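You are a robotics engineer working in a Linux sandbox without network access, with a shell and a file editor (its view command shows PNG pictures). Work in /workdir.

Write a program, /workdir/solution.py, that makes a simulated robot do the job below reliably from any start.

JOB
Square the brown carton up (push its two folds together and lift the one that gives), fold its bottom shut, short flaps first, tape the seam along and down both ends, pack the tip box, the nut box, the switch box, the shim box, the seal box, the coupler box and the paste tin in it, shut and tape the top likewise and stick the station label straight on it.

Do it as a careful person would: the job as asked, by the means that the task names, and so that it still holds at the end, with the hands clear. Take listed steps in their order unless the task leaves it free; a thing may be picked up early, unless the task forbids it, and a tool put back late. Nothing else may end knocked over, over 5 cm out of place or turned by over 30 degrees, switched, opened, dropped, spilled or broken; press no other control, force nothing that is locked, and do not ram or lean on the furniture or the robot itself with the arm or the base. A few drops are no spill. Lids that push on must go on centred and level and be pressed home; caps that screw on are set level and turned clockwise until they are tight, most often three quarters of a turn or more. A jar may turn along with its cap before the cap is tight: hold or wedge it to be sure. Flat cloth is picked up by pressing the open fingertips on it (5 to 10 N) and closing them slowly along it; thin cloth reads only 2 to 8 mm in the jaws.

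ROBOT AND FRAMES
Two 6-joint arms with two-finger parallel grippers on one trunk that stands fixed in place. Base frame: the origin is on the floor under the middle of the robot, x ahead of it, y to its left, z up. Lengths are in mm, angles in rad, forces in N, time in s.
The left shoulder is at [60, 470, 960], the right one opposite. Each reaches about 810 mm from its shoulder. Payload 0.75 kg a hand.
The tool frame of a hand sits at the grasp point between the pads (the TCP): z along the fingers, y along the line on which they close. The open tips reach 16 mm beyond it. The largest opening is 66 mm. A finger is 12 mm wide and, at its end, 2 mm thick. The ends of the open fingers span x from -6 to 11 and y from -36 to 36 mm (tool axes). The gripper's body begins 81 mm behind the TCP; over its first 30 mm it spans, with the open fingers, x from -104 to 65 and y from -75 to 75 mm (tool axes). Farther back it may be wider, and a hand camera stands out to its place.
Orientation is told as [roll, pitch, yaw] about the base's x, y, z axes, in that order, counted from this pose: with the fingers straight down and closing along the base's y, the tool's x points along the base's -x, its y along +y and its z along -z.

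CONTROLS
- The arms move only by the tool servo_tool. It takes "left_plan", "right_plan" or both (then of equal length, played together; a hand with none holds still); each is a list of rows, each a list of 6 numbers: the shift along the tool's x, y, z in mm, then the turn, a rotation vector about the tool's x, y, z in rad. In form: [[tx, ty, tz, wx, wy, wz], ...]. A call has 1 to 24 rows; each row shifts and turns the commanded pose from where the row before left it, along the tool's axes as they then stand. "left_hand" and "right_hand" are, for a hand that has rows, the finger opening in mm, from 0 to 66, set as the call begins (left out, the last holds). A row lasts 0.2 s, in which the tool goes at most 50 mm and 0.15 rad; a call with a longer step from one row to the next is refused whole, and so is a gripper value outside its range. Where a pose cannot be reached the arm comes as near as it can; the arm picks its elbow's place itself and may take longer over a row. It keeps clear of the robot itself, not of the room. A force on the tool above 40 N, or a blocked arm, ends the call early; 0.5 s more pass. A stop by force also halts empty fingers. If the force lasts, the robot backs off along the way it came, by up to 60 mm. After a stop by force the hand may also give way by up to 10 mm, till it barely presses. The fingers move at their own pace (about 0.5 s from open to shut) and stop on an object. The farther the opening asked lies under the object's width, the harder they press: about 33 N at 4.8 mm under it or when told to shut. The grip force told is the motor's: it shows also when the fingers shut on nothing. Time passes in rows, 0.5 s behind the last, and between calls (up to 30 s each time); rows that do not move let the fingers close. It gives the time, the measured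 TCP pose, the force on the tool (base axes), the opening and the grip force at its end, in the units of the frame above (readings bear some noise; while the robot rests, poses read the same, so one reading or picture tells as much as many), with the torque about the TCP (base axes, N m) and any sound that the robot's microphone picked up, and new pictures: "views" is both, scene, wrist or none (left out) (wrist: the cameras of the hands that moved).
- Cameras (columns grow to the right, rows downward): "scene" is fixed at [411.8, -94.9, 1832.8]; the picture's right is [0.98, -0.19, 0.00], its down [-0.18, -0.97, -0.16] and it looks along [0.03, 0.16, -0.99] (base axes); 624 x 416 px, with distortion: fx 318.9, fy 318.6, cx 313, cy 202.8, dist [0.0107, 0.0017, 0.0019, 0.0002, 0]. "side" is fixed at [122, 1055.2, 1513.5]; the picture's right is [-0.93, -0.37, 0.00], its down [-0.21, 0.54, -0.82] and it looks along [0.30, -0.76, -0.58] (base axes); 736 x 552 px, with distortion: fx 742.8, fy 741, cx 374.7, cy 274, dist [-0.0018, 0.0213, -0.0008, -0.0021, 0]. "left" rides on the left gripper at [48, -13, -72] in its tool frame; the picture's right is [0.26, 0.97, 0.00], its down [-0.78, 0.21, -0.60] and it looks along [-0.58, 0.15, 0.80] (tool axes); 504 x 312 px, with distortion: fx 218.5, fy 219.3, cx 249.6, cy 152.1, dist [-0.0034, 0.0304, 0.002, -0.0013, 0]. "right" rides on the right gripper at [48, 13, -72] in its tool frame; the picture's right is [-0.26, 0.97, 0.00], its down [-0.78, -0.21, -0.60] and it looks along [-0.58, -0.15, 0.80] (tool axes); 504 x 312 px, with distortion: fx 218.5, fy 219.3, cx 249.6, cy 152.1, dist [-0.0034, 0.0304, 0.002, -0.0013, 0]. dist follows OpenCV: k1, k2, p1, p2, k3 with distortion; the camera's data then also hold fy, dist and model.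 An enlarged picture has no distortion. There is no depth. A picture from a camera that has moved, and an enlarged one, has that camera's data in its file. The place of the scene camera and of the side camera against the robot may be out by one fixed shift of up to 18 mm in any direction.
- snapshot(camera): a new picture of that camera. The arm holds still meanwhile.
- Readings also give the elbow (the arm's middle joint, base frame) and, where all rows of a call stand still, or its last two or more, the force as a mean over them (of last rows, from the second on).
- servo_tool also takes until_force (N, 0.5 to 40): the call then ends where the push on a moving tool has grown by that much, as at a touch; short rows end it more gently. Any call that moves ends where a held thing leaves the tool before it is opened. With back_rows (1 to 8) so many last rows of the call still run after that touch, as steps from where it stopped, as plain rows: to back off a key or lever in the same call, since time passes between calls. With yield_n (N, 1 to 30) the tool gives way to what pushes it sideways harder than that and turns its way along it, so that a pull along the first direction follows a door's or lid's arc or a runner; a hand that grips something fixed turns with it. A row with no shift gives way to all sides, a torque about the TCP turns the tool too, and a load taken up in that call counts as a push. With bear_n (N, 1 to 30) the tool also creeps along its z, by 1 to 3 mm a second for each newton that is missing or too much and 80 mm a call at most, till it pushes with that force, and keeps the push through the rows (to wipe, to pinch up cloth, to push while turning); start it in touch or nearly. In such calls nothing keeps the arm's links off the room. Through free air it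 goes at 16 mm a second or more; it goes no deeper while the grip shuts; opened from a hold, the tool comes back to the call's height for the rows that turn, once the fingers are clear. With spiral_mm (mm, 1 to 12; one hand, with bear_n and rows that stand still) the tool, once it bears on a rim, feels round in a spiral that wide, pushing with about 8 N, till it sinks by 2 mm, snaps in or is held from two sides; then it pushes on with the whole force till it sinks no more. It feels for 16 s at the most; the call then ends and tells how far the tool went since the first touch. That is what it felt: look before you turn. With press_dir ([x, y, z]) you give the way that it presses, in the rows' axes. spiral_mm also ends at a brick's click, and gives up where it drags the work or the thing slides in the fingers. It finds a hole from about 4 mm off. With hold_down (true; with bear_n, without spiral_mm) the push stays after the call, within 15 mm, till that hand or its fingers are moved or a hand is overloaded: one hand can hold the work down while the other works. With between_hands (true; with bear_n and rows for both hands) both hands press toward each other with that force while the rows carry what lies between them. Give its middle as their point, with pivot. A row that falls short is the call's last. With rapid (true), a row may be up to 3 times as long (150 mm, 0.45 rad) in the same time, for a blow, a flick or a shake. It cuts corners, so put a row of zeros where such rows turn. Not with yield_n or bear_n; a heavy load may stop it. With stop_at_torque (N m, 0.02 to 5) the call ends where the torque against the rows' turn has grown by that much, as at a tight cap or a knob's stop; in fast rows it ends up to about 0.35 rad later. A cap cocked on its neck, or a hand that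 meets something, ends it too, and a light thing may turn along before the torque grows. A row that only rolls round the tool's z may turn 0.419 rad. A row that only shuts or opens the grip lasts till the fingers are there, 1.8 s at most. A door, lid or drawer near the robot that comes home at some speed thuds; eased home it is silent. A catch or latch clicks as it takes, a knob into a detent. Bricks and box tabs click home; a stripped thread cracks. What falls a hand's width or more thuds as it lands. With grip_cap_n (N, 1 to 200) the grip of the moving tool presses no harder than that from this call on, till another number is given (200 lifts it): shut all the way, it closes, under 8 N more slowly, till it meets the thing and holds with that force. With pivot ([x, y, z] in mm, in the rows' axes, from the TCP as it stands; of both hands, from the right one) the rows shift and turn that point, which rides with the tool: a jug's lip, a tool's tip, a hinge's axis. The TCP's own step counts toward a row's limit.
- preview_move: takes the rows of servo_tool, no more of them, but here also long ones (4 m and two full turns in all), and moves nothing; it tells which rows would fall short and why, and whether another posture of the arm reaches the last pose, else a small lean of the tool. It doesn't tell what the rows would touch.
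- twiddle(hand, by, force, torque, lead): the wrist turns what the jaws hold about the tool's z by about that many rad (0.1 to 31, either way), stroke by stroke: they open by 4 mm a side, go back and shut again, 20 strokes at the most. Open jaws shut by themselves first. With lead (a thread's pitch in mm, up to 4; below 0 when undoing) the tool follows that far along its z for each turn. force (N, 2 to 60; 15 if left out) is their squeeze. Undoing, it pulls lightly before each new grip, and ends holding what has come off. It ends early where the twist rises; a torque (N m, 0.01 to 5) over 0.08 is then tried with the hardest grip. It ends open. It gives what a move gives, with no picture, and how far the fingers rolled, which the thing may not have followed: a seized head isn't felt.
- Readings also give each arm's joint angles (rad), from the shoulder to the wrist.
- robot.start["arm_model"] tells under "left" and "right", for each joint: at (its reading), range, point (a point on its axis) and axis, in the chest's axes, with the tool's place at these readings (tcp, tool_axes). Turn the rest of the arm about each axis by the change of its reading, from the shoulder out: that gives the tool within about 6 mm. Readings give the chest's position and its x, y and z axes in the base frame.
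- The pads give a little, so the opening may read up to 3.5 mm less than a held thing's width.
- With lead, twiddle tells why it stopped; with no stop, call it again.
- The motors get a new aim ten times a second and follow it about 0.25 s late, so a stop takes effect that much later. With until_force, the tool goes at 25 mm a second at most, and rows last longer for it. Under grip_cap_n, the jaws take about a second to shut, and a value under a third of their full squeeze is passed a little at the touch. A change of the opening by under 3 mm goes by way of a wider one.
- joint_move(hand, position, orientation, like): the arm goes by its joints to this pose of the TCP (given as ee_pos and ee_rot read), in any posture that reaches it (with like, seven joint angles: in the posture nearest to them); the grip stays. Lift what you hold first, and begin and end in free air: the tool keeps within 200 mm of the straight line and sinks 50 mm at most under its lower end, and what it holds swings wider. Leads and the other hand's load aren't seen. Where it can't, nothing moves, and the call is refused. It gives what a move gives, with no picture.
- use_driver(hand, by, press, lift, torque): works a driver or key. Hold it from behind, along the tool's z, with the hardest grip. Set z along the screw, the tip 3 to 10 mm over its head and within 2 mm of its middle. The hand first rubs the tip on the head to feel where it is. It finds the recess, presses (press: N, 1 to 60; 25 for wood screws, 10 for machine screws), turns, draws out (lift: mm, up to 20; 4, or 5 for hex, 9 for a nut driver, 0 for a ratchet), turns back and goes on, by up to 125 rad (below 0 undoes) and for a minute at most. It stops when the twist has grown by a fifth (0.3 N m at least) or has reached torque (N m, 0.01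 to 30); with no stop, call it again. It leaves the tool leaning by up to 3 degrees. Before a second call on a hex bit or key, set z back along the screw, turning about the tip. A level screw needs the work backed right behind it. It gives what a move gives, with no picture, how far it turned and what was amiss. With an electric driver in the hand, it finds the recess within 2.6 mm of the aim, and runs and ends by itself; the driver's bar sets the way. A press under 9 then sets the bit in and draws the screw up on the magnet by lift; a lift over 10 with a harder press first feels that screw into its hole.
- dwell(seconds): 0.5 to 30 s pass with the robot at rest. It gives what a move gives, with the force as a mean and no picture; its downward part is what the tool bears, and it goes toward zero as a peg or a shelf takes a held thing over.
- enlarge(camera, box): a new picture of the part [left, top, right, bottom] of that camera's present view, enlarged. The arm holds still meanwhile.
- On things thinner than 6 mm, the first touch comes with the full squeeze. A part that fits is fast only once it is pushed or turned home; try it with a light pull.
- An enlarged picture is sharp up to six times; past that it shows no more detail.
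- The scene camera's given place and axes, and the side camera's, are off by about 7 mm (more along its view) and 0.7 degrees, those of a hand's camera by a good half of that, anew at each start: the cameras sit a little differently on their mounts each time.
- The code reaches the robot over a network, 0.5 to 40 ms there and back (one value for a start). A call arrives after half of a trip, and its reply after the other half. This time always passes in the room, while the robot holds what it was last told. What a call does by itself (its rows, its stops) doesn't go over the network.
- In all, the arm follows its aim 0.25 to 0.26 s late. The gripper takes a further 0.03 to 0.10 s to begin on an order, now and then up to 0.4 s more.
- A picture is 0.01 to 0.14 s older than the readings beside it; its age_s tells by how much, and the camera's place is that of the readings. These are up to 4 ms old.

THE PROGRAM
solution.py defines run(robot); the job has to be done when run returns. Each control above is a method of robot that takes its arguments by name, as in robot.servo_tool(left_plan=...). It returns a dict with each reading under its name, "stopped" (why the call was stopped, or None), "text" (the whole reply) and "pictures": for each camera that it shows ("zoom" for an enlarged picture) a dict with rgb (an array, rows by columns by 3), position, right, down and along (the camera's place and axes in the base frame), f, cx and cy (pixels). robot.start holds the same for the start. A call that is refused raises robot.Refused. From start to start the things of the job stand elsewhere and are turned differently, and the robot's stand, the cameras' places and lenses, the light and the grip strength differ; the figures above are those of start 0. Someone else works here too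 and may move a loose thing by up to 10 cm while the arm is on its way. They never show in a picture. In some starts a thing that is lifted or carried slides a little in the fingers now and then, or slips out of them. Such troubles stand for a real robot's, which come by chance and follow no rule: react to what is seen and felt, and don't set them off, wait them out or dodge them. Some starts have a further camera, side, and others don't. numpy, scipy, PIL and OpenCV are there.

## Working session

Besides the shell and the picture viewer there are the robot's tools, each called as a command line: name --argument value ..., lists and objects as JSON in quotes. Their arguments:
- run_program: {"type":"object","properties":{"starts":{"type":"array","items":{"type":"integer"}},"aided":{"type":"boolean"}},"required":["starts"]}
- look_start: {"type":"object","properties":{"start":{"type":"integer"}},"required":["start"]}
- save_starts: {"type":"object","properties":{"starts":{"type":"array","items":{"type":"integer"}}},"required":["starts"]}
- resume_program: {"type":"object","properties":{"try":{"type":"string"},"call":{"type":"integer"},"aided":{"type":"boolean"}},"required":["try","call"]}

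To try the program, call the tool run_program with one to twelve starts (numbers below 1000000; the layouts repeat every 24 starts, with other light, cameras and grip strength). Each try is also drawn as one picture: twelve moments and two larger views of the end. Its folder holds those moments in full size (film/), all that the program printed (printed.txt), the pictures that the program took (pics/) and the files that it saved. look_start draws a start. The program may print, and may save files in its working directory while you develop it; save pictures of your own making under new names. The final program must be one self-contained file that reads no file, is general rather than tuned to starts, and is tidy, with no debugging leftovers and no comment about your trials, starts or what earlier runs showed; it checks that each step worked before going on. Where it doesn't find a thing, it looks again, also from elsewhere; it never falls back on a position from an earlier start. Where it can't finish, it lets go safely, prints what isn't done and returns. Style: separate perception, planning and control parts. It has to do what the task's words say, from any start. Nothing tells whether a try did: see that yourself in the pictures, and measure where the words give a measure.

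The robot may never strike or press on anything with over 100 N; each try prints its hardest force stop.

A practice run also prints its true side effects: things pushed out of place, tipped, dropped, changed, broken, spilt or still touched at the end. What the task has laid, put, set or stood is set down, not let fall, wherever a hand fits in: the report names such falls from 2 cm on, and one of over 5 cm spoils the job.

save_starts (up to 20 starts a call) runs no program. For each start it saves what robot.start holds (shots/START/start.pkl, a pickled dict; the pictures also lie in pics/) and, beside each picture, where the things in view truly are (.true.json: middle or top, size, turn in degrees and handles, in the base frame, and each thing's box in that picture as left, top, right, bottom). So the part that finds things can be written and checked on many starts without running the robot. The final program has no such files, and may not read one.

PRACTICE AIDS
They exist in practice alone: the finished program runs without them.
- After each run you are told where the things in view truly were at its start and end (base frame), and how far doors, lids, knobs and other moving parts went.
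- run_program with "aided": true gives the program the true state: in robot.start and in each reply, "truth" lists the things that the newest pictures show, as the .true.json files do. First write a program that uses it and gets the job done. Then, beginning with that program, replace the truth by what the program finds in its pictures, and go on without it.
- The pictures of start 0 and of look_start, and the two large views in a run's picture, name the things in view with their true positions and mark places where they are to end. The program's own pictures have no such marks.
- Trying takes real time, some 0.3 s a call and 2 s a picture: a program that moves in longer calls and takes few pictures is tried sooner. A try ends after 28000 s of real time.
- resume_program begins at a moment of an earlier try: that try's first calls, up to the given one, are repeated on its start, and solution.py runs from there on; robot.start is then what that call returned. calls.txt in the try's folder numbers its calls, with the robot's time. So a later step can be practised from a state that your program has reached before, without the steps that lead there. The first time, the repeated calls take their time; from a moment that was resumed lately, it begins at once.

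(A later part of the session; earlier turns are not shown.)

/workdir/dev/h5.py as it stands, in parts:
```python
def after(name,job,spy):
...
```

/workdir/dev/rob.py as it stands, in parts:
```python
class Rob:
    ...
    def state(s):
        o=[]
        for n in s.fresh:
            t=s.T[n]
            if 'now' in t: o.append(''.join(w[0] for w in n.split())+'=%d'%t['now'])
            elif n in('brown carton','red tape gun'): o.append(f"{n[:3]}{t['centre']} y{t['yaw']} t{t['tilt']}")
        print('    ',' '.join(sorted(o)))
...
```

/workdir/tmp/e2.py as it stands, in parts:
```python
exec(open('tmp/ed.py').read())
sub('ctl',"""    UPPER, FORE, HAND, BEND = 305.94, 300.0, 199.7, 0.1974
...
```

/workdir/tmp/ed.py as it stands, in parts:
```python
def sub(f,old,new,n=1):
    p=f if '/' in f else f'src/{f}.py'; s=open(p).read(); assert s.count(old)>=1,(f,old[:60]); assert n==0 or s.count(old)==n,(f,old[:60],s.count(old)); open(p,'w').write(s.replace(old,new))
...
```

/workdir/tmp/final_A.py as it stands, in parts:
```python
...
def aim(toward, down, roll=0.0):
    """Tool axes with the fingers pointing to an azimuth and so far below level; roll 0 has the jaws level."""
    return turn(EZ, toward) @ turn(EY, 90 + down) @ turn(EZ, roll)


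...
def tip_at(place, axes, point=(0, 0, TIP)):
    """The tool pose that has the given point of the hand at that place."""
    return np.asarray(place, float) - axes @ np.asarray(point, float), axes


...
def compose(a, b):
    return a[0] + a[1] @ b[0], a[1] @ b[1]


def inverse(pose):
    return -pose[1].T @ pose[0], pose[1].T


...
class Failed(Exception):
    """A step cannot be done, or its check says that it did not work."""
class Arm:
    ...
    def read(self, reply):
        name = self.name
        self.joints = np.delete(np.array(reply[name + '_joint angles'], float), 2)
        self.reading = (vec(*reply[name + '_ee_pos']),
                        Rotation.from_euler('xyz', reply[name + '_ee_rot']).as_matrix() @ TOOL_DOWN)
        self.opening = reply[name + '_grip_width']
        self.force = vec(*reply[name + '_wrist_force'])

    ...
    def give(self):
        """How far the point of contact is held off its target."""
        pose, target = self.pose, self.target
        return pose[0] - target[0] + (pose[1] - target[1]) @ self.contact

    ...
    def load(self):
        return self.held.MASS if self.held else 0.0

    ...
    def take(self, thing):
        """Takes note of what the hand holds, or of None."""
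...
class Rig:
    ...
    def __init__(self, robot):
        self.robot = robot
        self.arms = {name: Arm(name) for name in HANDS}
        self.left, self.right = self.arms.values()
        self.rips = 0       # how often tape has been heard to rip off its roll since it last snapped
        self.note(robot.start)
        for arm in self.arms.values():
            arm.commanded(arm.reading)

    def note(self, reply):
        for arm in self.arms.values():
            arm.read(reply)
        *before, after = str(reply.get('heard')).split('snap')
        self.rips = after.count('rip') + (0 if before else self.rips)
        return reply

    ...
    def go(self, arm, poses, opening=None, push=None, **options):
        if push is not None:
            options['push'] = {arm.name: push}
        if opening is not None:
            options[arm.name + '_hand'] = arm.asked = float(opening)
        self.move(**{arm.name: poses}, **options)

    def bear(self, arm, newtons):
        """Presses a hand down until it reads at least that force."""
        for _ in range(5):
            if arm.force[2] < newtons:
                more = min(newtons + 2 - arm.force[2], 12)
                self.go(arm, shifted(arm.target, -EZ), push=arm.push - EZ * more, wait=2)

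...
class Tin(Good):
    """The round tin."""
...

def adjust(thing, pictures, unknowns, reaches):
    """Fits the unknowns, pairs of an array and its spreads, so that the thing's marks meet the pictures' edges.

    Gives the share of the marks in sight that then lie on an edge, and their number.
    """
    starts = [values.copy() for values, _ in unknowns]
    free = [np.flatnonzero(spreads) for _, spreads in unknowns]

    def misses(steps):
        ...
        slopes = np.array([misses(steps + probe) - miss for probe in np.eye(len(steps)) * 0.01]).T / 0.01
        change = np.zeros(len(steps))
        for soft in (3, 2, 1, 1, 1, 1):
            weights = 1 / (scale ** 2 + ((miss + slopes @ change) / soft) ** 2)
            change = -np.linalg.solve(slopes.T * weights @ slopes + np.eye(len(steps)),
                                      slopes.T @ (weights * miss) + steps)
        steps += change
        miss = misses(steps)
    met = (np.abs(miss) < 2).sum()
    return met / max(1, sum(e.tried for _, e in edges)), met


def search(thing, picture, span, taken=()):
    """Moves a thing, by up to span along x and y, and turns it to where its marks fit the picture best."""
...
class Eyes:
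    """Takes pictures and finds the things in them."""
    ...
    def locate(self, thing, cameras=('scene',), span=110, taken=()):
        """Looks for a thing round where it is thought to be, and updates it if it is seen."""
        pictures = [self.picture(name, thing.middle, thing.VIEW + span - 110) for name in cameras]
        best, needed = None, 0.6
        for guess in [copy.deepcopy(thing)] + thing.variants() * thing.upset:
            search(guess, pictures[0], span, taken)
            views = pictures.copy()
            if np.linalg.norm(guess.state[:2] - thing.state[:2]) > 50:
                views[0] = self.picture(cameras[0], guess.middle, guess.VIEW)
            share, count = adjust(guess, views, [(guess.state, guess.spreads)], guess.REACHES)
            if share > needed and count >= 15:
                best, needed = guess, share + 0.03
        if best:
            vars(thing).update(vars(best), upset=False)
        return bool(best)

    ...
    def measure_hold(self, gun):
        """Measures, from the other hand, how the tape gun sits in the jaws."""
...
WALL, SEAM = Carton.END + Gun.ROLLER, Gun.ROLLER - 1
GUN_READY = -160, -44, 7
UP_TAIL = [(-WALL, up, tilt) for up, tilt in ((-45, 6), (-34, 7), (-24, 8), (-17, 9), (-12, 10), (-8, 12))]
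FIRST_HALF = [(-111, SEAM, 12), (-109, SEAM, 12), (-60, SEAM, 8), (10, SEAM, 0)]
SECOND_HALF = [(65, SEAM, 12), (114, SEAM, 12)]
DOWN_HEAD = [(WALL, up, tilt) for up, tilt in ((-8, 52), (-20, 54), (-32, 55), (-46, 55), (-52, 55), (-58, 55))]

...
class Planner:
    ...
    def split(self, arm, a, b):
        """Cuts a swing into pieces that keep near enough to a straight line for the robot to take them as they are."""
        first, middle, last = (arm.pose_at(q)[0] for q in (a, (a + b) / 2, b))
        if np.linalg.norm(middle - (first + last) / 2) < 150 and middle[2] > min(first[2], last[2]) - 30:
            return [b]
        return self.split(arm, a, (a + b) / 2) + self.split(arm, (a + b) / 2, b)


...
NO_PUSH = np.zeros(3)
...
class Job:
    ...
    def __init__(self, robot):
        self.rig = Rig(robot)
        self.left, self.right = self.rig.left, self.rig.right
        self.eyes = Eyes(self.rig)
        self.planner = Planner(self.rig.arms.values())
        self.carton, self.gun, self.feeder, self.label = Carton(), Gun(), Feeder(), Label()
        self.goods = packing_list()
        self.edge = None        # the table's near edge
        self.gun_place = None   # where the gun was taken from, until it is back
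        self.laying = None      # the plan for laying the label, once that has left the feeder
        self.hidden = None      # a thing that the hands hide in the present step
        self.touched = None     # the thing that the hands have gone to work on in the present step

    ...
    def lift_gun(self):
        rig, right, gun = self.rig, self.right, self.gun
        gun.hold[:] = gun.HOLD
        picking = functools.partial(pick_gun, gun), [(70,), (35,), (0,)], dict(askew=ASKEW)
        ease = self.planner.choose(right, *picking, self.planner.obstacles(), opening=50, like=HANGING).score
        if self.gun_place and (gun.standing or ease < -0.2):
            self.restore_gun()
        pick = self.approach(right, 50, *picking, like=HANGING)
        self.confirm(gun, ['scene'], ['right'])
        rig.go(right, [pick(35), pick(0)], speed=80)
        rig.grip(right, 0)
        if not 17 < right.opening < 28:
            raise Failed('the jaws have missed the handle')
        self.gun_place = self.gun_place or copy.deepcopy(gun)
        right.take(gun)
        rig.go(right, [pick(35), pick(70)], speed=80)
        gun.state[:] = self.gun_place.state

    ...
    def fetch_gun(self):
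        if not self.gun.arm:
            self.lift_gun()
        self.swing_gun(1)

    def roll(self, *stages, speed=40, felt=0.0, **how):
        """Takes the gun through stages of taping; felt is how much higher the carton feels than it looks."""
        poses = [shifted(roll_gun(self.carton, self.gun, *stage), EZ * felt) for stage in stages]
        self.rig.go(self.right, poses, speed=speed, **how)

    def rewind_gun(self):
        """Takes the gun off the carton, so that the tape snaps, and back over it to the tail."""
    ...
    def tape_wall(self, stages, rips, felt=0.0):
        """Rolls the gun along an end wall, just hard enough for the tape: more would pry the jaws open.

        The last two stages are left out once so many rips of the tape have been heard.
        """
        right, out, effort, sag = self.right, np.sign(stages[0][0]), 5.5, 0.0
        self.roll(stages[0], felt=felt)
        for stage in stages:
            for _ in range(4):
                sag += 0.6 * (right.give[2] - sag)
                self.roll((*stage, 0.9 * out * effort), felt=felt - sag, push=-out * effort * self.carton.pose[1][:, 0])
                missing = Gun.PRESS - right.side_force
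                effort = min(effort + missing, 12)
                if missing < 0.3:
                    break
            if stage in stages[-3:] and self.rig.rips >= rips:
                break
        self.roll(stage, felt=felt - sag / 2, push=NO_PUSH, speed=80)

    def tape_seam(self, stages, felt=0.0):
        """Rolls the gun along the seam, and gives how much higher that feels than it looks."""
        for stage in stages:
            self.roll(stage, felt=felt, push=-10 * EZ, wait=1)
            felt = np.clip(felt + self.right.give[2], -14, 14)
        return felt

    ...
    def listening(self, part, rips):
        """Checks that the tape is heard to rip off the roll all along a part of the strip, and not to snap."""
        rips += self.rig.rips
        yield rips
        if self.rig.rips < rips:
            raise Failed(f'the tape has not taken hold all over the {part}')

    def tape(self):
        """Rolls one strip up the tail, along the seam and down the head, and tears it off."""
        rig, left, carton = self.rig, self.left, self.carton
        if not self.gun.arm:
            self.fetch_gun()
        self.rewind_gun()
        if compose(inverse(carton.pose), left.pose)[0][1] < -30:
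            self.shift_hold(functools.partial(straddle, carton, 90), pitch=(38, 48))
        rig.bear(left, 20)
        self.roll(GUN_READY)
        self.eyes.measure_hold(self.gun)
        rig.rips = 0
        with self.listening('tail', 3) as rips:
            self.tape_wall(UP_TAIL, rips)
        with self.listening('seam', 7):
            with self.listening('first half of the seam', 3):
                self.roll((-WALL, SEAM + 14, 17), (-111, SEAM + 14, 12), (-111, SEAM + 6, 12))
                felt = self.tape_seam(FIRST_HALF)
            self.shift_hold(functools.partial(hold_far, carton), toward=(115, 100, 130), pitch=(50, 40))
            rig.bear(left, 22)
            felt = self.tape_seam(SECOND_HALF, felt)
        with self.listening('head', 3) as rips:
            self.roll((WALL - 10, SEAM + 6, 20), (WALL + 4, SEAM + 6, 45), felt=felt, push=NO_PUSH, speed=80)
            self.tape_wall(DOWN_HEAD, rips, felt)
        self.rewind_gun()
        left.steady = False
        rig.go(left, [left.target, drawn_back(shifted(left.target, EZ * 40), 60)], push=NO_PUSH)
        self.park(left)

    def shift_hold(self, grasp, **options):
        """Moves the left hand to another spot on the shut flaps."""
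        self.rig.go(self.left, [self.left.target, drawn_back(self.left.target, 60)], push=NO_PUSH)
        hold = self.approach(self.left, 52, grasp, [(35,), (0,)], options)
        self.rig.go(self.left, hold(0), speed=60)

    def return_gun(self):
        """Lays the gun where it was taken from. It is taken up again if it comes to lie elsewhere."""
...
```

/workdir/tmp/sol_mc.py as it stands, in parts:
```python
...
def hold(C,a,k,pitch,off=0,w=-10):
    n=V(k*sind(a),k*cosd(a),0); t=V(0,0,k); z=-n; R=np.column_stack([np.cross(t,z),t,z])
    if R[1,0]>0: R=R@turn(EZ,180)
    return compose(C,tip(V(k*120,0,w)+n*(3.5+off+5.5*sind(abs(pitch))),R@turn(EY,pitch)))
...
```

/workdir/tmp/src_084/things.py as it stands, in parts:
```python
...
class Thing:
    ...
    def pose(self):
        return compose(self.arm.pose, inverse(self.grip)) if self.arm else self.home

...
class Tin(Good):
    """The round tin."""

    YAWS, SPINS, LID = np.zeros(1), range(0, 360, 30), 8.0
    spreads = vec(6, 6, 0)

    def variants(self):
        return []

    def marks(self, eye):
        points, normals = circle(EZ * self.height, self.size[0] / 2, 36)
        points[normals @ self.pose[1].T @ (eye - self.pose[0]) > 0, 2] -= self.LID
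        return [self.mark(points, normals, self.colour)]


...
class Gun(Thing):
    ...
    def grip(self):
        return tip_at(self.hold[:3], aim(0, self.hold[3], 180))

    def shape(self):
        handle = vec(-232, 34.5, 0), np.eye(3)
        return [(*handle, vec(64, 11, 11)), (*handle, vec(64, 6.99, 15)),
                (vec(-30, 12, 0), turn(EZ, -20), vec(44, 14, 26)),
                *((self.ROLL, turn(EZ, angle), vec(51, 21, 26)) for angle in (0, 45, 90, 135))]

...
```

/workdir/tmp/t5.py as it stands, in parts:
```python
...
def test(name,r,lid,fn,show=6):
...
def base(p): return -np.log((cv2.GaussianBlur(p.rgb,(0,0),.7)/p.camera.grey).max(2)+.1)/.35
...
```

```bash
cd /workdir && sed -n '1,/^def base/p' tmp/t4.py > tmp/t5.py && cat >> tmp/t5.py <<'E'
for Tin.REACHES in [(10,6,4,3),(14,10,6,4,3),(20,12,6,4,3)]:
    test(str(Tin.REACHES),25.5,7,base,5)
Tin.REACHES=(14,10,6,4,3)
test('dil',25.5,7,lambda p:cv2.dilate(base(p),np.ones((3,3))),5)
E
python3 tmp/t5.py
```

```text
(10, 6, 4, 3)
   scene 0.48/16 153/see427 [-4.0, 3.0]; 0.5/3 0/see125 [11.0, -23.0]; 0.5/18 148/see309 [11.0, -6.0]; 0.53/19 148/see104 [11.0, -6.0]; 0.53/19 148/see227 [11.0, -6.0];
   left 0.47/17 75/see435 [-1.0, 5.0]; 0.63/17 32/see434 [-4.0, 9.0]; 0.64/18 4/see129 [3.0, 4.0]; 0.75/27 123/see434 [-1.0, 6.0]; 0.97/30 34/see479 [-0.0, -5.0];
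   none 0.31/11 148/see027 [-194.0, 48.0]; 0.32/7 148/see024 [-315.0, 406.0]; 0.39/14 148/see200 [-66.0, 3.0]; 0.44/16 148/see031 [-240.0, 235.0]; 0.44/16 148/see109 [-190.0, 158.0];
(14, 10, 6, 4, 3)
   scene 0.71/5 0/see125 [11.0, -21.0]; 0.75/3 11/see330 [43.0, -30.0]; 0.84/26 153/see427 [0.0, -2.0]; 0.86/31 35/see022 [-14.0, -7.0]; 0.89/32 35/see078 [4.0, -9.0];
   left 0.36/10 4/see129 [3.0, 4.0]; 0.47/17 75/see435 [-1.0, 5.0]; 0.63/17 32/see434 [-4.0, 9.0]; 0.75/27 123/see434 [-1.0, 6.0]; 0.97/30 34/see479 [-0.0, -5.0];
   none 0.31/11 148/see027 [-195.0, 54.0]; 0.32/7 148/see024 [-315.0, 406.0]; 0.39/14 148/see109 [-192.0, 157.0]; 0.39/14 148/see200 [-66.0, 3.0]; 0.44/16 148/see031 [-240.0, 235.0];
(20, 12, 6, 4, 3)
   scene 0.5/3 0/see125 [11.0, -23.0]; 0.75/3 11/see330 [43.0, -30.0]; 0.84/26 153/see427 [0.0, -2.0]; 0.86/31 35/see022 [-14.0, -7.0]; 0.89/32 35/see078 [4.0, -9.0];
   left 0.36/10 4/see129 [3.0, 4.0]; 0.47/17 75/see435 [-1.0, 5.0]; 0.63/17 32/see434 [-4.0, 9.0]; 0.75/27 123/see434 [-1.0, 6.0]; 0.97/30 34/see479 [-0.0, -5.0];
   none 0.28/10 148/see027 [-196.0, 48.0]; 0.31/11 148/see109 [-198.0, 160.0]; 0.32/7 148/see024 [-315.0, 406.0]; 0.39/14 148/see200 [-66.0, 3.0]; 0.44/16 148/see031 [-240.0, 235.0];
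dil
   scene 0.0/0 0/see125 [51.0, 21.0]; 0.56/20 13/see022 [7.0, 25.0]; 0.61/22 35/see022 [-14.0, -8.0]; 0.61/22 76/see022 [7.0, 12.0]; 0.61/22 81/see022 [15.0, 17.0];
   left 0.44/14 35/see443 [7.0, -9.0]; 0.44/14 4/see129 [10.0, 8.0]; 0.53/19 100/see435 [2.0, 1.0]; 0.53/19 124/see443 [5.0, 3.0]; 0.56/20 76/see442 [2.0, 7.0];
   none 0.27/6 148/see024 [-314.0, 405.0]; 0.39/14 148/see109 [-191.0, 158.0]; 0.42/15 148/see031 [-238.0, 238.0]; 0.44/16 148/see027 [-74.0, 131.0]; 0.5/18 148/see200 [-67.0, 4.0];
```

```bash
cd /workdir && ./tl 084_start128 | cut -c1-2600; echo; ./tl 084_start121 | tr '|' '\n' | grep -n -B9 -A1 "SNAP, RIP" | tr '\n' '|' | cut -c1-900; sed -n 62,131p src/things.py; grep -n "def spreads" -B1 -A8 src/things.py | tail -12
```

```text
200 -163 -24 -54 t6 s0.1 F0.2 g(3 0 -2)  | 202 -135 -8 -43 t5 s-1.0 F0.4 g(1 1 -5)  | 203 -133 -6 -39 t5 s-1.4 F3.4 g(2 -1 -2) RIP | 204 -132 -8 -39 t5 s-2.9 F5.3 g(3 -1 -3)  | 205 -131 -7 -40 t5 s-2.8 F6.2 g(5 -3 -4)  | 206 -132 -4 -26 t6 s-3.7 F7.6 g(3 -4 -2)  | 207 -132 -6 -22 t7 s-2.3 F5.7 g(-1 -3 -6)  | 208 -131 -6 -8 t8 s-2.5 F6.0 g(0 -1 -1) RIP | 209 -133 -7 -8 t9 s-2.2 F6.2 g(1 -1 -2)  | 210 -132 -7 -4 t12 s-2.6 F5.5 g(0 -2 -4)  | 211 -128 -12 3 t11 s-0.7 F4.5 g(-1 4 3) RIP | 212 -127 -12 4 t11 s-1.2 F5.5 g(3 4 6)  | 213 -128 -11 3 t11 s-2.8 F6.1 g(5 4 9)  | 214 -136 -5 -8 t11 s-0.1 F0.3 g(-1 0 -3)  | 215 -110 -6 18 t11 s-1.0 F0.3 g(-1 1 -4)  | 216 -110 -5 11 t11 s-0.1 F0.0 g(-2 0 -5)  | 217 -110 -4 11 t11 s-0.1 F0.9 g(0 -1 1)  | 218 -66 -3 11 t8 s1.2 F0.9 g(4 -5 -1) RIP | 219 5 -3 12 t-0 s0.8 F1.2 g(4 -3 0) RIP | 220 6 -4 11 t-0 s0.8 F1.0 g(0 -2 1) RIP | 221 7 27 62 t-0 s-0.7 F0.5 g(1 3 2)  | 223 7 28 64 t-0 s-0.7 F0.5 g(2 3 3)  | 224 -160 -1 -46 t6 s1.4 F0.5 g(0 -1 -5) SNAP | 225 -160 0 -46 t6 s0.3 F0.5 g(0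 0 -5)  | 227 -137 -2 -44 t6 s1.0 F0.1 g(0 0 -5)  | 228 -131 -3 -39 t5 s-0.9 F3.3 g(0 0 -3) RIP | 229 -132 -3 -41 t5 s-1.6 F5.1 g(2 -1 -4) RIP | 230 -132 -3 -41 t5 s-1.2 F5.9 g(4 -2 -6)  | 231 -131 -1 -27 t5 s-2.0 F7.5 g(4 -4 -4) RIP | 232 -131 -7 -14 t7 s-1.1 F6.0 g(2 3 0) RIP | 233 -132 -3 -15 t8 s-1.0 F5.9 g(1 0 -5)  | 234 -133 -3 -16 t8 s0.3 F0.1 g(-3 2 -3)  | 235 -112 -4 18 t11 s1.3 F0.4 g(-1 2 -3)  | 236 -109 -3 11 t11 s1.6 F0.4 g(-2 1 -4) RIP | 237 -109 -3 11 t11 s0.2 F0.5 g(0 0 0)  | 238 -67 -2 11 t8 s1.5 F1.5 g(4 -4 0) RIP | 239 3 -4 11 t-0 s1.1 F1.4 g(4 -3 0) RIP | 247 63 -1 10 t11 s-0.4 F0.8 g(2 -2 -1) RIP | 248 112 -3 10 t12 s0.7 F0.6 g(2 -2 -2) RIP, RIP | 249 147 -6 11 t44 s1.2 F0.4 g(-3 3 -4)  | 250 143 0 -18 t51 s1.4 F0.5 g(-4 -2 -6)  | 251 138 -3 -14 t50 s0.8 F3.6 g(0 -1 -6)  | 252 138 -4 -14 t50 s0.9 F5.7 g(-1 -1 -11) RIP | 253 138 -2 -13 t50 s1.5 F6.2 g(-2 -2 -14)  | 254 137 -1 -19 t53 s1.6 F6.4 g(-2 -3 -11)  | 255 137 -3 -30 t54 s1.2 F5.9 g(0 -2 -8) RIP | 256 138 -2 -47 t53 s1.4 F6.3 g(-1 -2 -9) RIP | 257 154 -3 -62 t48 s-0.2 F0.4 g(1 -2 -3)  | 258 154 -3 -62 t48 s-0.2 F0.4 g(1 -1 -3)  | 260 -139 2 -49 t0 s0.2 F0.4 g(-3 -3 -9) SNAP | 604 -158 -13 -46 t6 s-1.6 F0.1 g(3 2 0)  | 606 -135 -1 -40 t5 s-0.4 F0.4 g(4 2 1)  | 607 -131 0 -44 t6 s-2.4 F3.6 g(1 1 0) RIP | 608 -129 0 -44 t5 s-3.7 F5.4 g(3 0 -2)  | 609 -131 0 -43 t6 s-2.7 F6.2 g(5 -2 -3)  | 610 -132 2 -31 t6 s-4.0 F7.5 g(3 -3 -2) RIP | 611 -131 -1 -21 t7 s-3.3 F5.8 g(2 2 -1) RIP | 612 -130 0 -14 t8 s-3.0 F6.0 g(2 1 -1)  | 613 -135 2 -18 t9 s0.7 F0.4 g(-1 0 -2)  | 614 -10

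46- 582 113 5 11 t12 s0.6 F0.9 g(1 -4 0) RIP, RIP |47- 583 145 3 12 t43 s0.9 F0.3 g(-4 1 -3)  |48- 584 140 1 -12 t50 s0.3 F0.4 g(-3 2 -3)  |49- 585 136 -1 -15 t50 s-0.3 F4.3 g(-2 0 -8)  |50- 586 136 0 -11 t50 s-0.3 F5.9 g(-4 1 -11) RIP |51- 587 137 -1 -17 t52 s0.3 F6.2 g(-4 2 -7)  |52- 588 136 2 -34 t53 s-0.5 F6.6 g(-5 0 -11) RIP |53- 589 136 0 -43 t54 s-0.8 F6.8 g(-4 -1 -6)  |54- 590 137 2 -56 t53 s-0.5 F5.9 g(-3 -2 -8) RIP |55: 591 146 0 -63 t49 s-1.8 F0.0 g(-1 -2 -2) SNAP, RIP |56- 592 146 0 -63 t49 s-1.8 F0.0 g(-1 -2 -3)  |
    return centre + normals * radius, normals


class Thing:
    """Something on the table. Its state starts with x, y and yaw; its first block carries its marks."""

    height = 0.0
    MASS = 0.0
    VIEW, GRID = 200, 3     # the radius of a picture of it, and the grid on which it is sought
    YAWS = np.arange(-45, 46, 3)
    REACHES = (5, 4, 3)     # how far (pixels) its edges are sought, round by round

    def __init__(self, name, x, y, yaw=0.0):
        self.name, self.state = name, vec(x, y, yaw)
        self.arm = None     # the arm that holds it, with the tool at the pose grip in the thing's frame
        self.upset = False  # whether it has had a mishap since it was last seen

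    @property
    def home(self):
        return vec(*self.state[:2], TABLE + self.height), turn(EZ, self.state[2])

    @property
    def pose(self):
        return compose(self.arm.pose, inverse(self.grip)) if self.arm else self.home

    @property
    def spreads(self):
        """How far each part of its state may be off once it is roughly found."""
        return vec(6, 6, 4)

    @property
    def middle(self):
        return np.mean([block[0] for block in self.blocks()], 0)

    def shape(self):
        raise NotImplementedError

    def blocks(self, pose=None):
        place, axes = pose or self.pose
        return [(place + axes @ centre, axes @ frame, half) for centre, frame, half in self.shape()]

    def footprint(self, pose=None):
        """Points round it, a little above the table."""
        place, axes = pose or self.pose
        level = turn(EZ, azimuth(axes[:, 0]))
        halves = np.max([np.abs((centre - place) @ level) + np.abs(level.T @ frame) @ half
                         for centre, frame, half in self.blocks(pose)], 0)
        return place * (1, 1, 0) + rectangle(*halves[:2], TABLE + 15, 25, 1)[0] @ level.T

    def moved(self, x, y, yaw):
        """A copy at another place."""
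        other = copy.deepcopy(self)
        other.state[:3] = x, y, yaw
        return other

    def variants(self):
        """Copies in the other shapes that it may have after a mishap."""
        return []

    def mark(self, points, normals, colour):
        """Marks from points and directions in the thing's own frame."""
        centre, frame, _ = self.shape()[0]
        return Marks(np.zeros(len(points), int), (points - centre) @ frame, normals @ self.pose[1].T, colour)


# Where a good is packed: its place along the carton, the hand's lean toward the head, and its tilt toward the far side.
# The hand's body fills the carton's width, so only a tilt takes the fingers off the middle line.
Slot = namedtuple('Slot', 'along lean tilt')


96-    def shape(self):
--
333-    @property
334:    def spreads(self):
335-        flaps = 10 * (self.flaps % 90 > 0)
336-        return vec(*super().spreads, *vec(4, 0, *flaps) * (self.state[self.SKEW] > 2))
337-
338-    def rest_height(self, axes):
339-        """The height of its middle when it rests on the table with these axes."""
340-        return TABLE + max(np.abs(axes[2] @ frame) @ half - axes[2] @ centre for centre, frame, half in self.shape())
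341-
342-    def wall(self, side):
```

```bash
cd /workdir && cat > tmp/e1.py <<'E'
exec(open('tmp/ed.py').read())
sub('ctl',"""        self.rips = 0       # how often tape has been heard to rip off its roll since it last snapped
""","""        self.strips = [0]   # how often tape has been heard to rip off its roll, from snap to snap
""")
sub('ctl',"""        *before, after = str(reply.get('heard')).split('snap')
        self.rips = after.count('rip') + (0 if before else self.rips)
""","""        more, *new = (sounds.count('rip') for sounds in str(reply.get('heard')).split('snap'))
        self.strips[-1:] = self.strips[-1] + more, *new
""")
sub('job',"""        The last two stages are left out once so many rips of the tape have been heard.
        \"\"\"
""","""        From the fourth stage on, it ends once so many rips of the tape have been heard.
        Gives how much higher than that stage it had to go.
        \"\"\"
""")
sub('job',"""        for stage in stages:
            for _ in range(4):
                sag += 0.6 * (right.give[2] - sag)
                self.roll((*stage, 0.9 * out * effort), felt=felt - sag, push=-out * effort * self.carton.pose[1][:, 0])
""","""        for index, (along, up, tilt) in enumerate(stages):
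            for _ in range(4):
                sag += 0.6 * (right.give[2] - sag)
                self.roll((along, up, tilt, 0.9 * out * effort), felt=felt - sag,
                          push=-out * effort * self.carton.pose[1][:, 0])
""")
sub('job',"""            if stage in stages[-3:] and self.rig.rips >= rips:
                break
        self.roll(stage, felt=felt - sag / 2, push=NO_PUSH, speed=80)
""","""            if index >= 3 and max(self.rig.strips) >= rips:
                break
        late = max(up - stages[3][1], 0)
        self.roll((along, stages[3][1] + late, tilt), felt=felt - sag / 2, push=NO_PUSH, speed=80)
        return late
""")
sub('job',"""    def tape_seam(self, stages, felt=0.0):""","""    def tape_seam(self, stages, felt):""")
sub('job',"""            felt = np.clip(felt + self.right.give[2], -14, 14)
""","""            if np.hypot(*self.right.give[:2]) > 16:
                raise Failed('the roller has caught on an edge')
            felt = np.clip(felt + self.right.give[2], -14, 18)
""")
sub('job',"""        rips += self.rig.rips
        yield rips
        if self.rig.rips < rips:""","""        rips += max(self.rig.strips)
        yield rips
        if max(self.rig.strips) < rips:""")
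sub('job',"""    def tape(self):
        \"\"\"Rolls one strip up the tail, along the seam and down the head, and tears it off.\"\"\"
        rig, left, carton = self.rig, self.left, self.carton
        if not self.gun.arm:
            self.fetch_gun()
        self.rewind_gun()
        if compose(inverse(carton.pose), left.pose)[0][1] < -30:
            self.shift_hold(functools.partial(straddle, carton, 90), pitch=(38, 48))
        rig.bear(left, 20)
        self.roll(GUN_READY)
        self.eyes.measure_hold(self.gun)
        rig.rips = 0
        with self.listening('tail', 3) as rips:
            self.tape_wall(UP_TAIL, rips)
""","""    def ready_gun(self):
        \"\"\"Brings both hands to where a strip begins. A grip on the gun that has slid or failed twice is renewed.\"\"\"
        left, carton, gun = self.left, self.carton, self.gun
        if gun.arm and (gun.slid or self.passes > 1):
            self.return_gun()
        if not gun.arm:
            self.fetch_gun()
        self.rewind_gun()
        if compose(inverse(carton.pose), left.pose)[0][1] < -30:
            self.shift_hold(functools.partial(straddle, carton, 90), pitch=(38, 48))
        self.rig.bear(left, 20)
        self.roll(GUN_READY)
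        self.eyes.measure_hold(gun)
        if gun.slid:
            raise Failed('the tape gun has slid in the jaws')
        self.passes += 1

    def tape(self):
        \"\"\"Rolls one strip up the tail, along the seam and down the head, and tears it off.\"\"\"
        rig, left, carton = self.rig, self.left, self.carton
        self.ready_gun()
        rig.strips = [0]
        with self.listening('tail', 3) as rips:
            felt = self.tape_wall(UP_TAIL, rips)
""")
sub('job',"""                self.roll((-WALL, SEAM + 14, 17), (-111, SEAM + 14, 12), (-111, SEAM + 6, 12))
                felt = self.tape_seam(FIRST_HALF)
""","""                self.roll(*ONTO_SEAM, felt=felt)
                felt = self.tape_seam(FIRST_HALF, felt)
""")
sub('job',"""            self.roll((WALL - 10, SEAM + 6, 20), (WALL + 4, SEAM + 6, 45), felt=felt, push=NO_PUSH, speed=80)
""","""            self.roll(*OFF_SEAM, felt=felt, push=NO_PUSH, speed=80)
""")
sub('job',"""        gun.hold[:] = gun.HOLD
""","""        gun.hold[:], self.passes = gun.HOLD, 0
""")
sub('job',"""        self.laying = None      # the plan""","""        self.passes = 0         # how many strips have been begun with the present grip on the gun
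        self.laying = None      # the plan""")
sub('plan',"(-12, 10), (-8, 12))]\n","(-12, 10), (-8, 12), (-3, 12))]\nONTO_SEAM = [(-WALL, SEAM + 20, 17), (-111, SEAM + 20, 12), (-111, SEAM + 6, 12)]\n")
sub('plan',"DOWN_HEAD = [","OFF_SEAM = [(WALL - 10, SEAM + 6, 20), (WALL + 4, SEAM + 6, 45)]\nDOWN_HEAD = [")
sub('things',"""        return tip_at(self.hold[:3], aim(0, self.hold[3], 180))
""","""        return tip_at(self.hold[:3], aim(0, self.hold[3], 180))

    @property
    def slid(self):
        \"\"\"Whether it has slid so far in the jaws that its tail may leave the palm.\"\"\"
        return self.hold[0] < self.HOLD[0] - 18
""")
sub('things',"""    YAWS, SPINS, LID = np.zeros(1), range(0, 360, 30), 8.0
    spreads""","""    YAWS, REACHES = np.zeros(1), (20, 12, 6, 4, 3)
    SPINS, LID = range(0, 360, 30), 7.0
    spreads""")
sub('things',"self.size[0] / 2, 36)","self.size[0] / 2 - 0.5, 36)")
sub('things',"""round by round
""","""round by round
    tolerance = 2           # and how far they may end from its marks
""")
sub('things',"""    def rest_height(self, axes):""","""    @property
    def tolerance(self):
        \"\"\"Flat, it has to be found before the cameras are calibrated.\"\"\"
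        return 2 if self.state[self.SKEW] > 2 else 4

    def rest_height(self, axes):""")
sub('see',"def adjust(thing, pictures, unknowns, reaches):","def adjust(thing, pictures, unknowns, reaches, tolerance=2):")
sub('see',"(np.abs(miss) < 2).sum()","(np.abs(miss) < tolerance).sum()")
sub('see',"guess.spreads)], guess.REACHES)","guess.spreads)], guess.REACHES, guess.tolerance)")
E
python3 tmp/e1.py; awk 'length>120' src/*.py; grep -n "\.rips" src/*.py dev/main.py dev/dry.py dry 2>/dev/null; sed -n '/^class Carton/,$p' src/things.py | sed -n 1,135p; python3 - <<'E'
import re,glob,numpy as np
R=[]
for f in sorted(glob.glob('runs/0[68][2-7]_start*/dev.txt')):
    on=False
    for l in open(f):
        if 'STEP' in l: on='taping' in l
        if ' mv r' in l: g=np.array(re.search(r'give \[(.*?)\]',l)[1].split(),float)
        m=re.match(r'\[(\d+) .*roller \[(.*?)\]',l)
        if m and on:
            r=np.array(m[2].split(),float)
            if abs(r[0])<118 and abs(r[2]-11)<2.5: R.append((round(np.hypot(*g[:2]),1),f[5:-8],m[1],r[0]))
print(len(R),sorted(R)[-8:])
E
```

```text
class Carton(Thing):
    """The carton. Its frame sits in its middle: x along the long walls, z along the tube.

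    Its state is x, y, yaw, the angle between its walls, its roll about x,
    and how far the four upper flaps are folded in.
    """

    VIEW, GRID, REACHES = 270, 5, (20, 12, 6, 4, 3)
    LENGTH, WIDTH, THICK, FLAP = 240.0, 170.0, 3.5, 86.0
    HINGE = (50.5, 47.0, 50.5, 47.0)
    END, TOP, FLOOR = LENGTH / 2 + THICK, HINGE[FAR] + THICK / 2, HINGE[HEAD] - THICK / 2
    SKEW, ROLL, FLAPS = 3, 4, slice(5, 9)

    def __init__(self):
        super().__init__('carton', 420, 20, 90)
        self.state = np.append(self.state, [2, 90, 0, 0, 0, 0])
        self.lower = np.zeros(4)

    @property
    def flaps(self):
        return self.state[self.FLAPS]

    @property
    def home(self):
        axes = turn(EZ, self.state[2]) @ turn(EX, self.state[self.ROLL])
        return vec(*self.state[:2], self.rest_height(axes)), axes

    @property
    def spreads(self):
        flaps = 10 * (self.flaps % 90 > 0)
        return vec(*super().spreads, *vec(4, 0, *flaps) * (self.state[self.SKEW] > 2))

    @property
    def tolerance(self):
        """Flat, it has to be found before the cameras are calibrated."""
        return 2 if self.state[self.SKEW] > 2 else 4

    def rest_height(self, axes):
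        """The height of its middle when it rests on the table with these axes."""
        return TABLE + max(np.abs(axes[2] @ frame) @ half - axes[2] @ centre for centre, frame, half in self.shape())

    def wall(self, side):
        """A wall's middle and axes (along it, outward, along the tube) in the carton's frame."""
        across = heading(180 - self.state[self.SKEW])
        middle, along = ((-across * self.WIDTH / 2, -EX), (EX * self.LENGTH / 2, -across),
                         (across * self.WIDTH / 2, EX), (-EX * self.LENGTH / 2, across))[side]
        axes = np.array([[along[0], -along[1], 0], [along[1], along[0], 0], [0, 0, 1]])
        return middle + axes[:, 1] * self.THICK / 2, axes

    def hinge(self, side, angle, end=1):
        """The middle of a flap's hinge and the flap's axes (along the hinge, outward, toward its free edge)."""
        middle, axes = self.wall(side)
        c, s = cosd(angle), sind(angle)
        return middle + EZ * end * self.HINGE[side], axes @ np.array([[end, 0, 0], [0, c, -s], [0, end * s, end * c]])

    def shape(self):
        blocks = []
        for side in range(4):
            half = (self.LENGTH, self.WIDTH)[side % 2] / 2
            blocks.append((*self.wall(side), vec(half + 0.8, self.THICK / 2, self.HINGE[side])))
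            for end, angle in ((1, self.flaps[side]), (-1, self.lower[side])):
                place, axes = self.hinge(side, angle, end)
                blocks.append((place + axes[:, 2] * self.FLAP / 2, axes, vec(half - 3, self.THICK / 2, self.FLAP / 2)))
        return blocks

    def marks(self, eye):
        return [Blocks(self.blocks()).outline(eye, 'brown')]

    def variants(self):
        others = [copy.deepcopy(self) for _ in range(5) if self.state[self.ROLL] and not self.flaps.any()]
        for other, skew in zip(others, (2, 20, 42, 65, 90)):
            other.state[self.SKEW] = skew
        return others

    def folded(self, *flaps):
        """A copy with the upper flaps at these angles."""
        other = copy.deepcopy(self)
        other.flaps[:] = flaps
        return other

    def holds(self, thing):
        """Whether a thing lies within its walls."""
        return np.all(np.abs(compose(inverse(self.pose), thing.pose)[0][:2]) < (self.LENGTH / 2, self.WIDTH / 2))

    def let_go(self):
        """Takes note that flaps which are neither held nor taped spring back."""
        if self.flaps.min() < 90:
            self.flaps[:] -= (self.flaps > (60, 85, 60, 85)) * vec(35, 12, 35, 12)

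    def rest_at(self, x, y, yaw, roll):
        """Takes note of a new pose; once it is upside down, its ends change names."""
        self.state[[0, 1, 2, self.ROLL]] = x, y, yaw, roll % 180
        if abs(roll) == 180:
            mirror = [NEAR, HEAD, FAR, TAIL]
            self.state[self.SKEW] = 180 - self.state[self.SKEW]
            self.flaps[:], self.lower = self.lower[mirror], self.flaps[mirror]

    def tip_back(self):
        """Takes note that it has not come upright but lies on its side, a quarter turn short."""
        self.rest_at(*self.state[:3], 180)
        self.state[self.ROLL] = 90


@functools.cache
def hand_spheres(sign, opening):
    """Spheres that cover a hand: rows of x, y, z in the tool's frame and the radius, the fingertips first."""
    rows = []
    for depth in (2, 11, 22, 35, 50, 67, 85):
        radius = min(1.0 + 0.18 * depth, 10.5)
        rows += [(x, side * (opening / 2 + 0.085 * depth + radius), TIP - depth, radius)
                 for side in (-1, 1) for x in (radius - 5.5 - 0.34 * depth, 5.5 + 0.22 * depth - radius)]
    rows += [(x, y, -91, 12) for x in (-29, 14) for y in np.linspace(-65, 65, 7)]
    rows += [(x, y, z, 17) for x, z in ((-77, -120), (-99, -109), (-95, -124)) for y in (-12, 12)]
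    rows += [(51, 13 * sign, -82, 15), (-10, 0, -118, 31), (-45, 0, -130, 22), (0, 0, -160, 34), (0, 0, -200, 38)]
    return np.array(rows)


FINGERTIPS = 12     # so many of a hand's spheres may touch what it works on


def arm_spheres(arm, joints, opening=None):
    """Centres and radii of the spheres that cover what an arm holds, its hand and its links."""
    elbow, wrist, place, axes = arm.chain(joints + arm.zero)[:4]
    hand = np.vstack([arm.cargo, hand_spheres(arm.sign, round(arm.opening if opening is None else opening))])
    links = np.vstack([np.linspace(wrist, elbow, 8)[1:], np.linspace(elbow, arm.shoulder, 6)[1:-1]])
    return np.vstack([place + hand[:, :3] @ axes.T, links]) + arm.base, np.append(hand[:, 3], [36] * 6 + [48] * 5)


686 [(np.float64(8.1), '063_start28', '215', np.float64(-68.5)), (np.float64(8.1), '086_start151', '635', np.float64(2.2)), (np.float64(8.5), '067_start83', '220', np.float64(-64.3)), (np.float64(8.5), '084_start126', '563', np.float64(-64.9)), (np.float64(8.6), '084_start124', '222', np.float64(-64.9)), (np.float64(8.6), '086_start153', '552', np.float64(-70.0)), (np.float64(8.9), '086_start148', '499', np.float64(-66.8)), (np.float64(9.2), '067_start79', '217', np.float64(-65.4))]
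```

```bash
cd /workdir && cat > dev/h9.py <<'E'
_m0=Eyes.measure_hold; _N=[0]
def _m1(s,gun):
    _m0(s,gun); _N[0]+=1
    k=int(abs(s.cameras['scene'].mount[0][0])*10)%3
    if _N[0]==1: gun.hold[0]+=(8,13,19)[k]; gun.arm.take(gun); print('induced',(8,13,19)[k])
Eyes.measure_hold=_m1
def after(name,job,spy):
    if 'fetching' in name: job.passes=2
E
./mk && ./dry 9 | tail -2; ./mk last=9 retry h9.py; python3 - <<'E'
import json
for s in range(144,156):
    print(s,int(abs(json.load(open(f'/workdir/runs/085_start{s}/pics/000_scene.json'))['position'][0])*10)%3,end='; ')
E
```

```text
9: carry [375 -60 155] {'force': 5}; carry [390 -50 150] {'force': 16}; pair 0.94 [20, 90, 180, 1, 42]; OK t=896 real=28
144 2; 145 0; 146 0; 147 2; 148 1; 149 0; 150 1; 151 1; 152 0; 153 1; 154 0; 155 2; 
```

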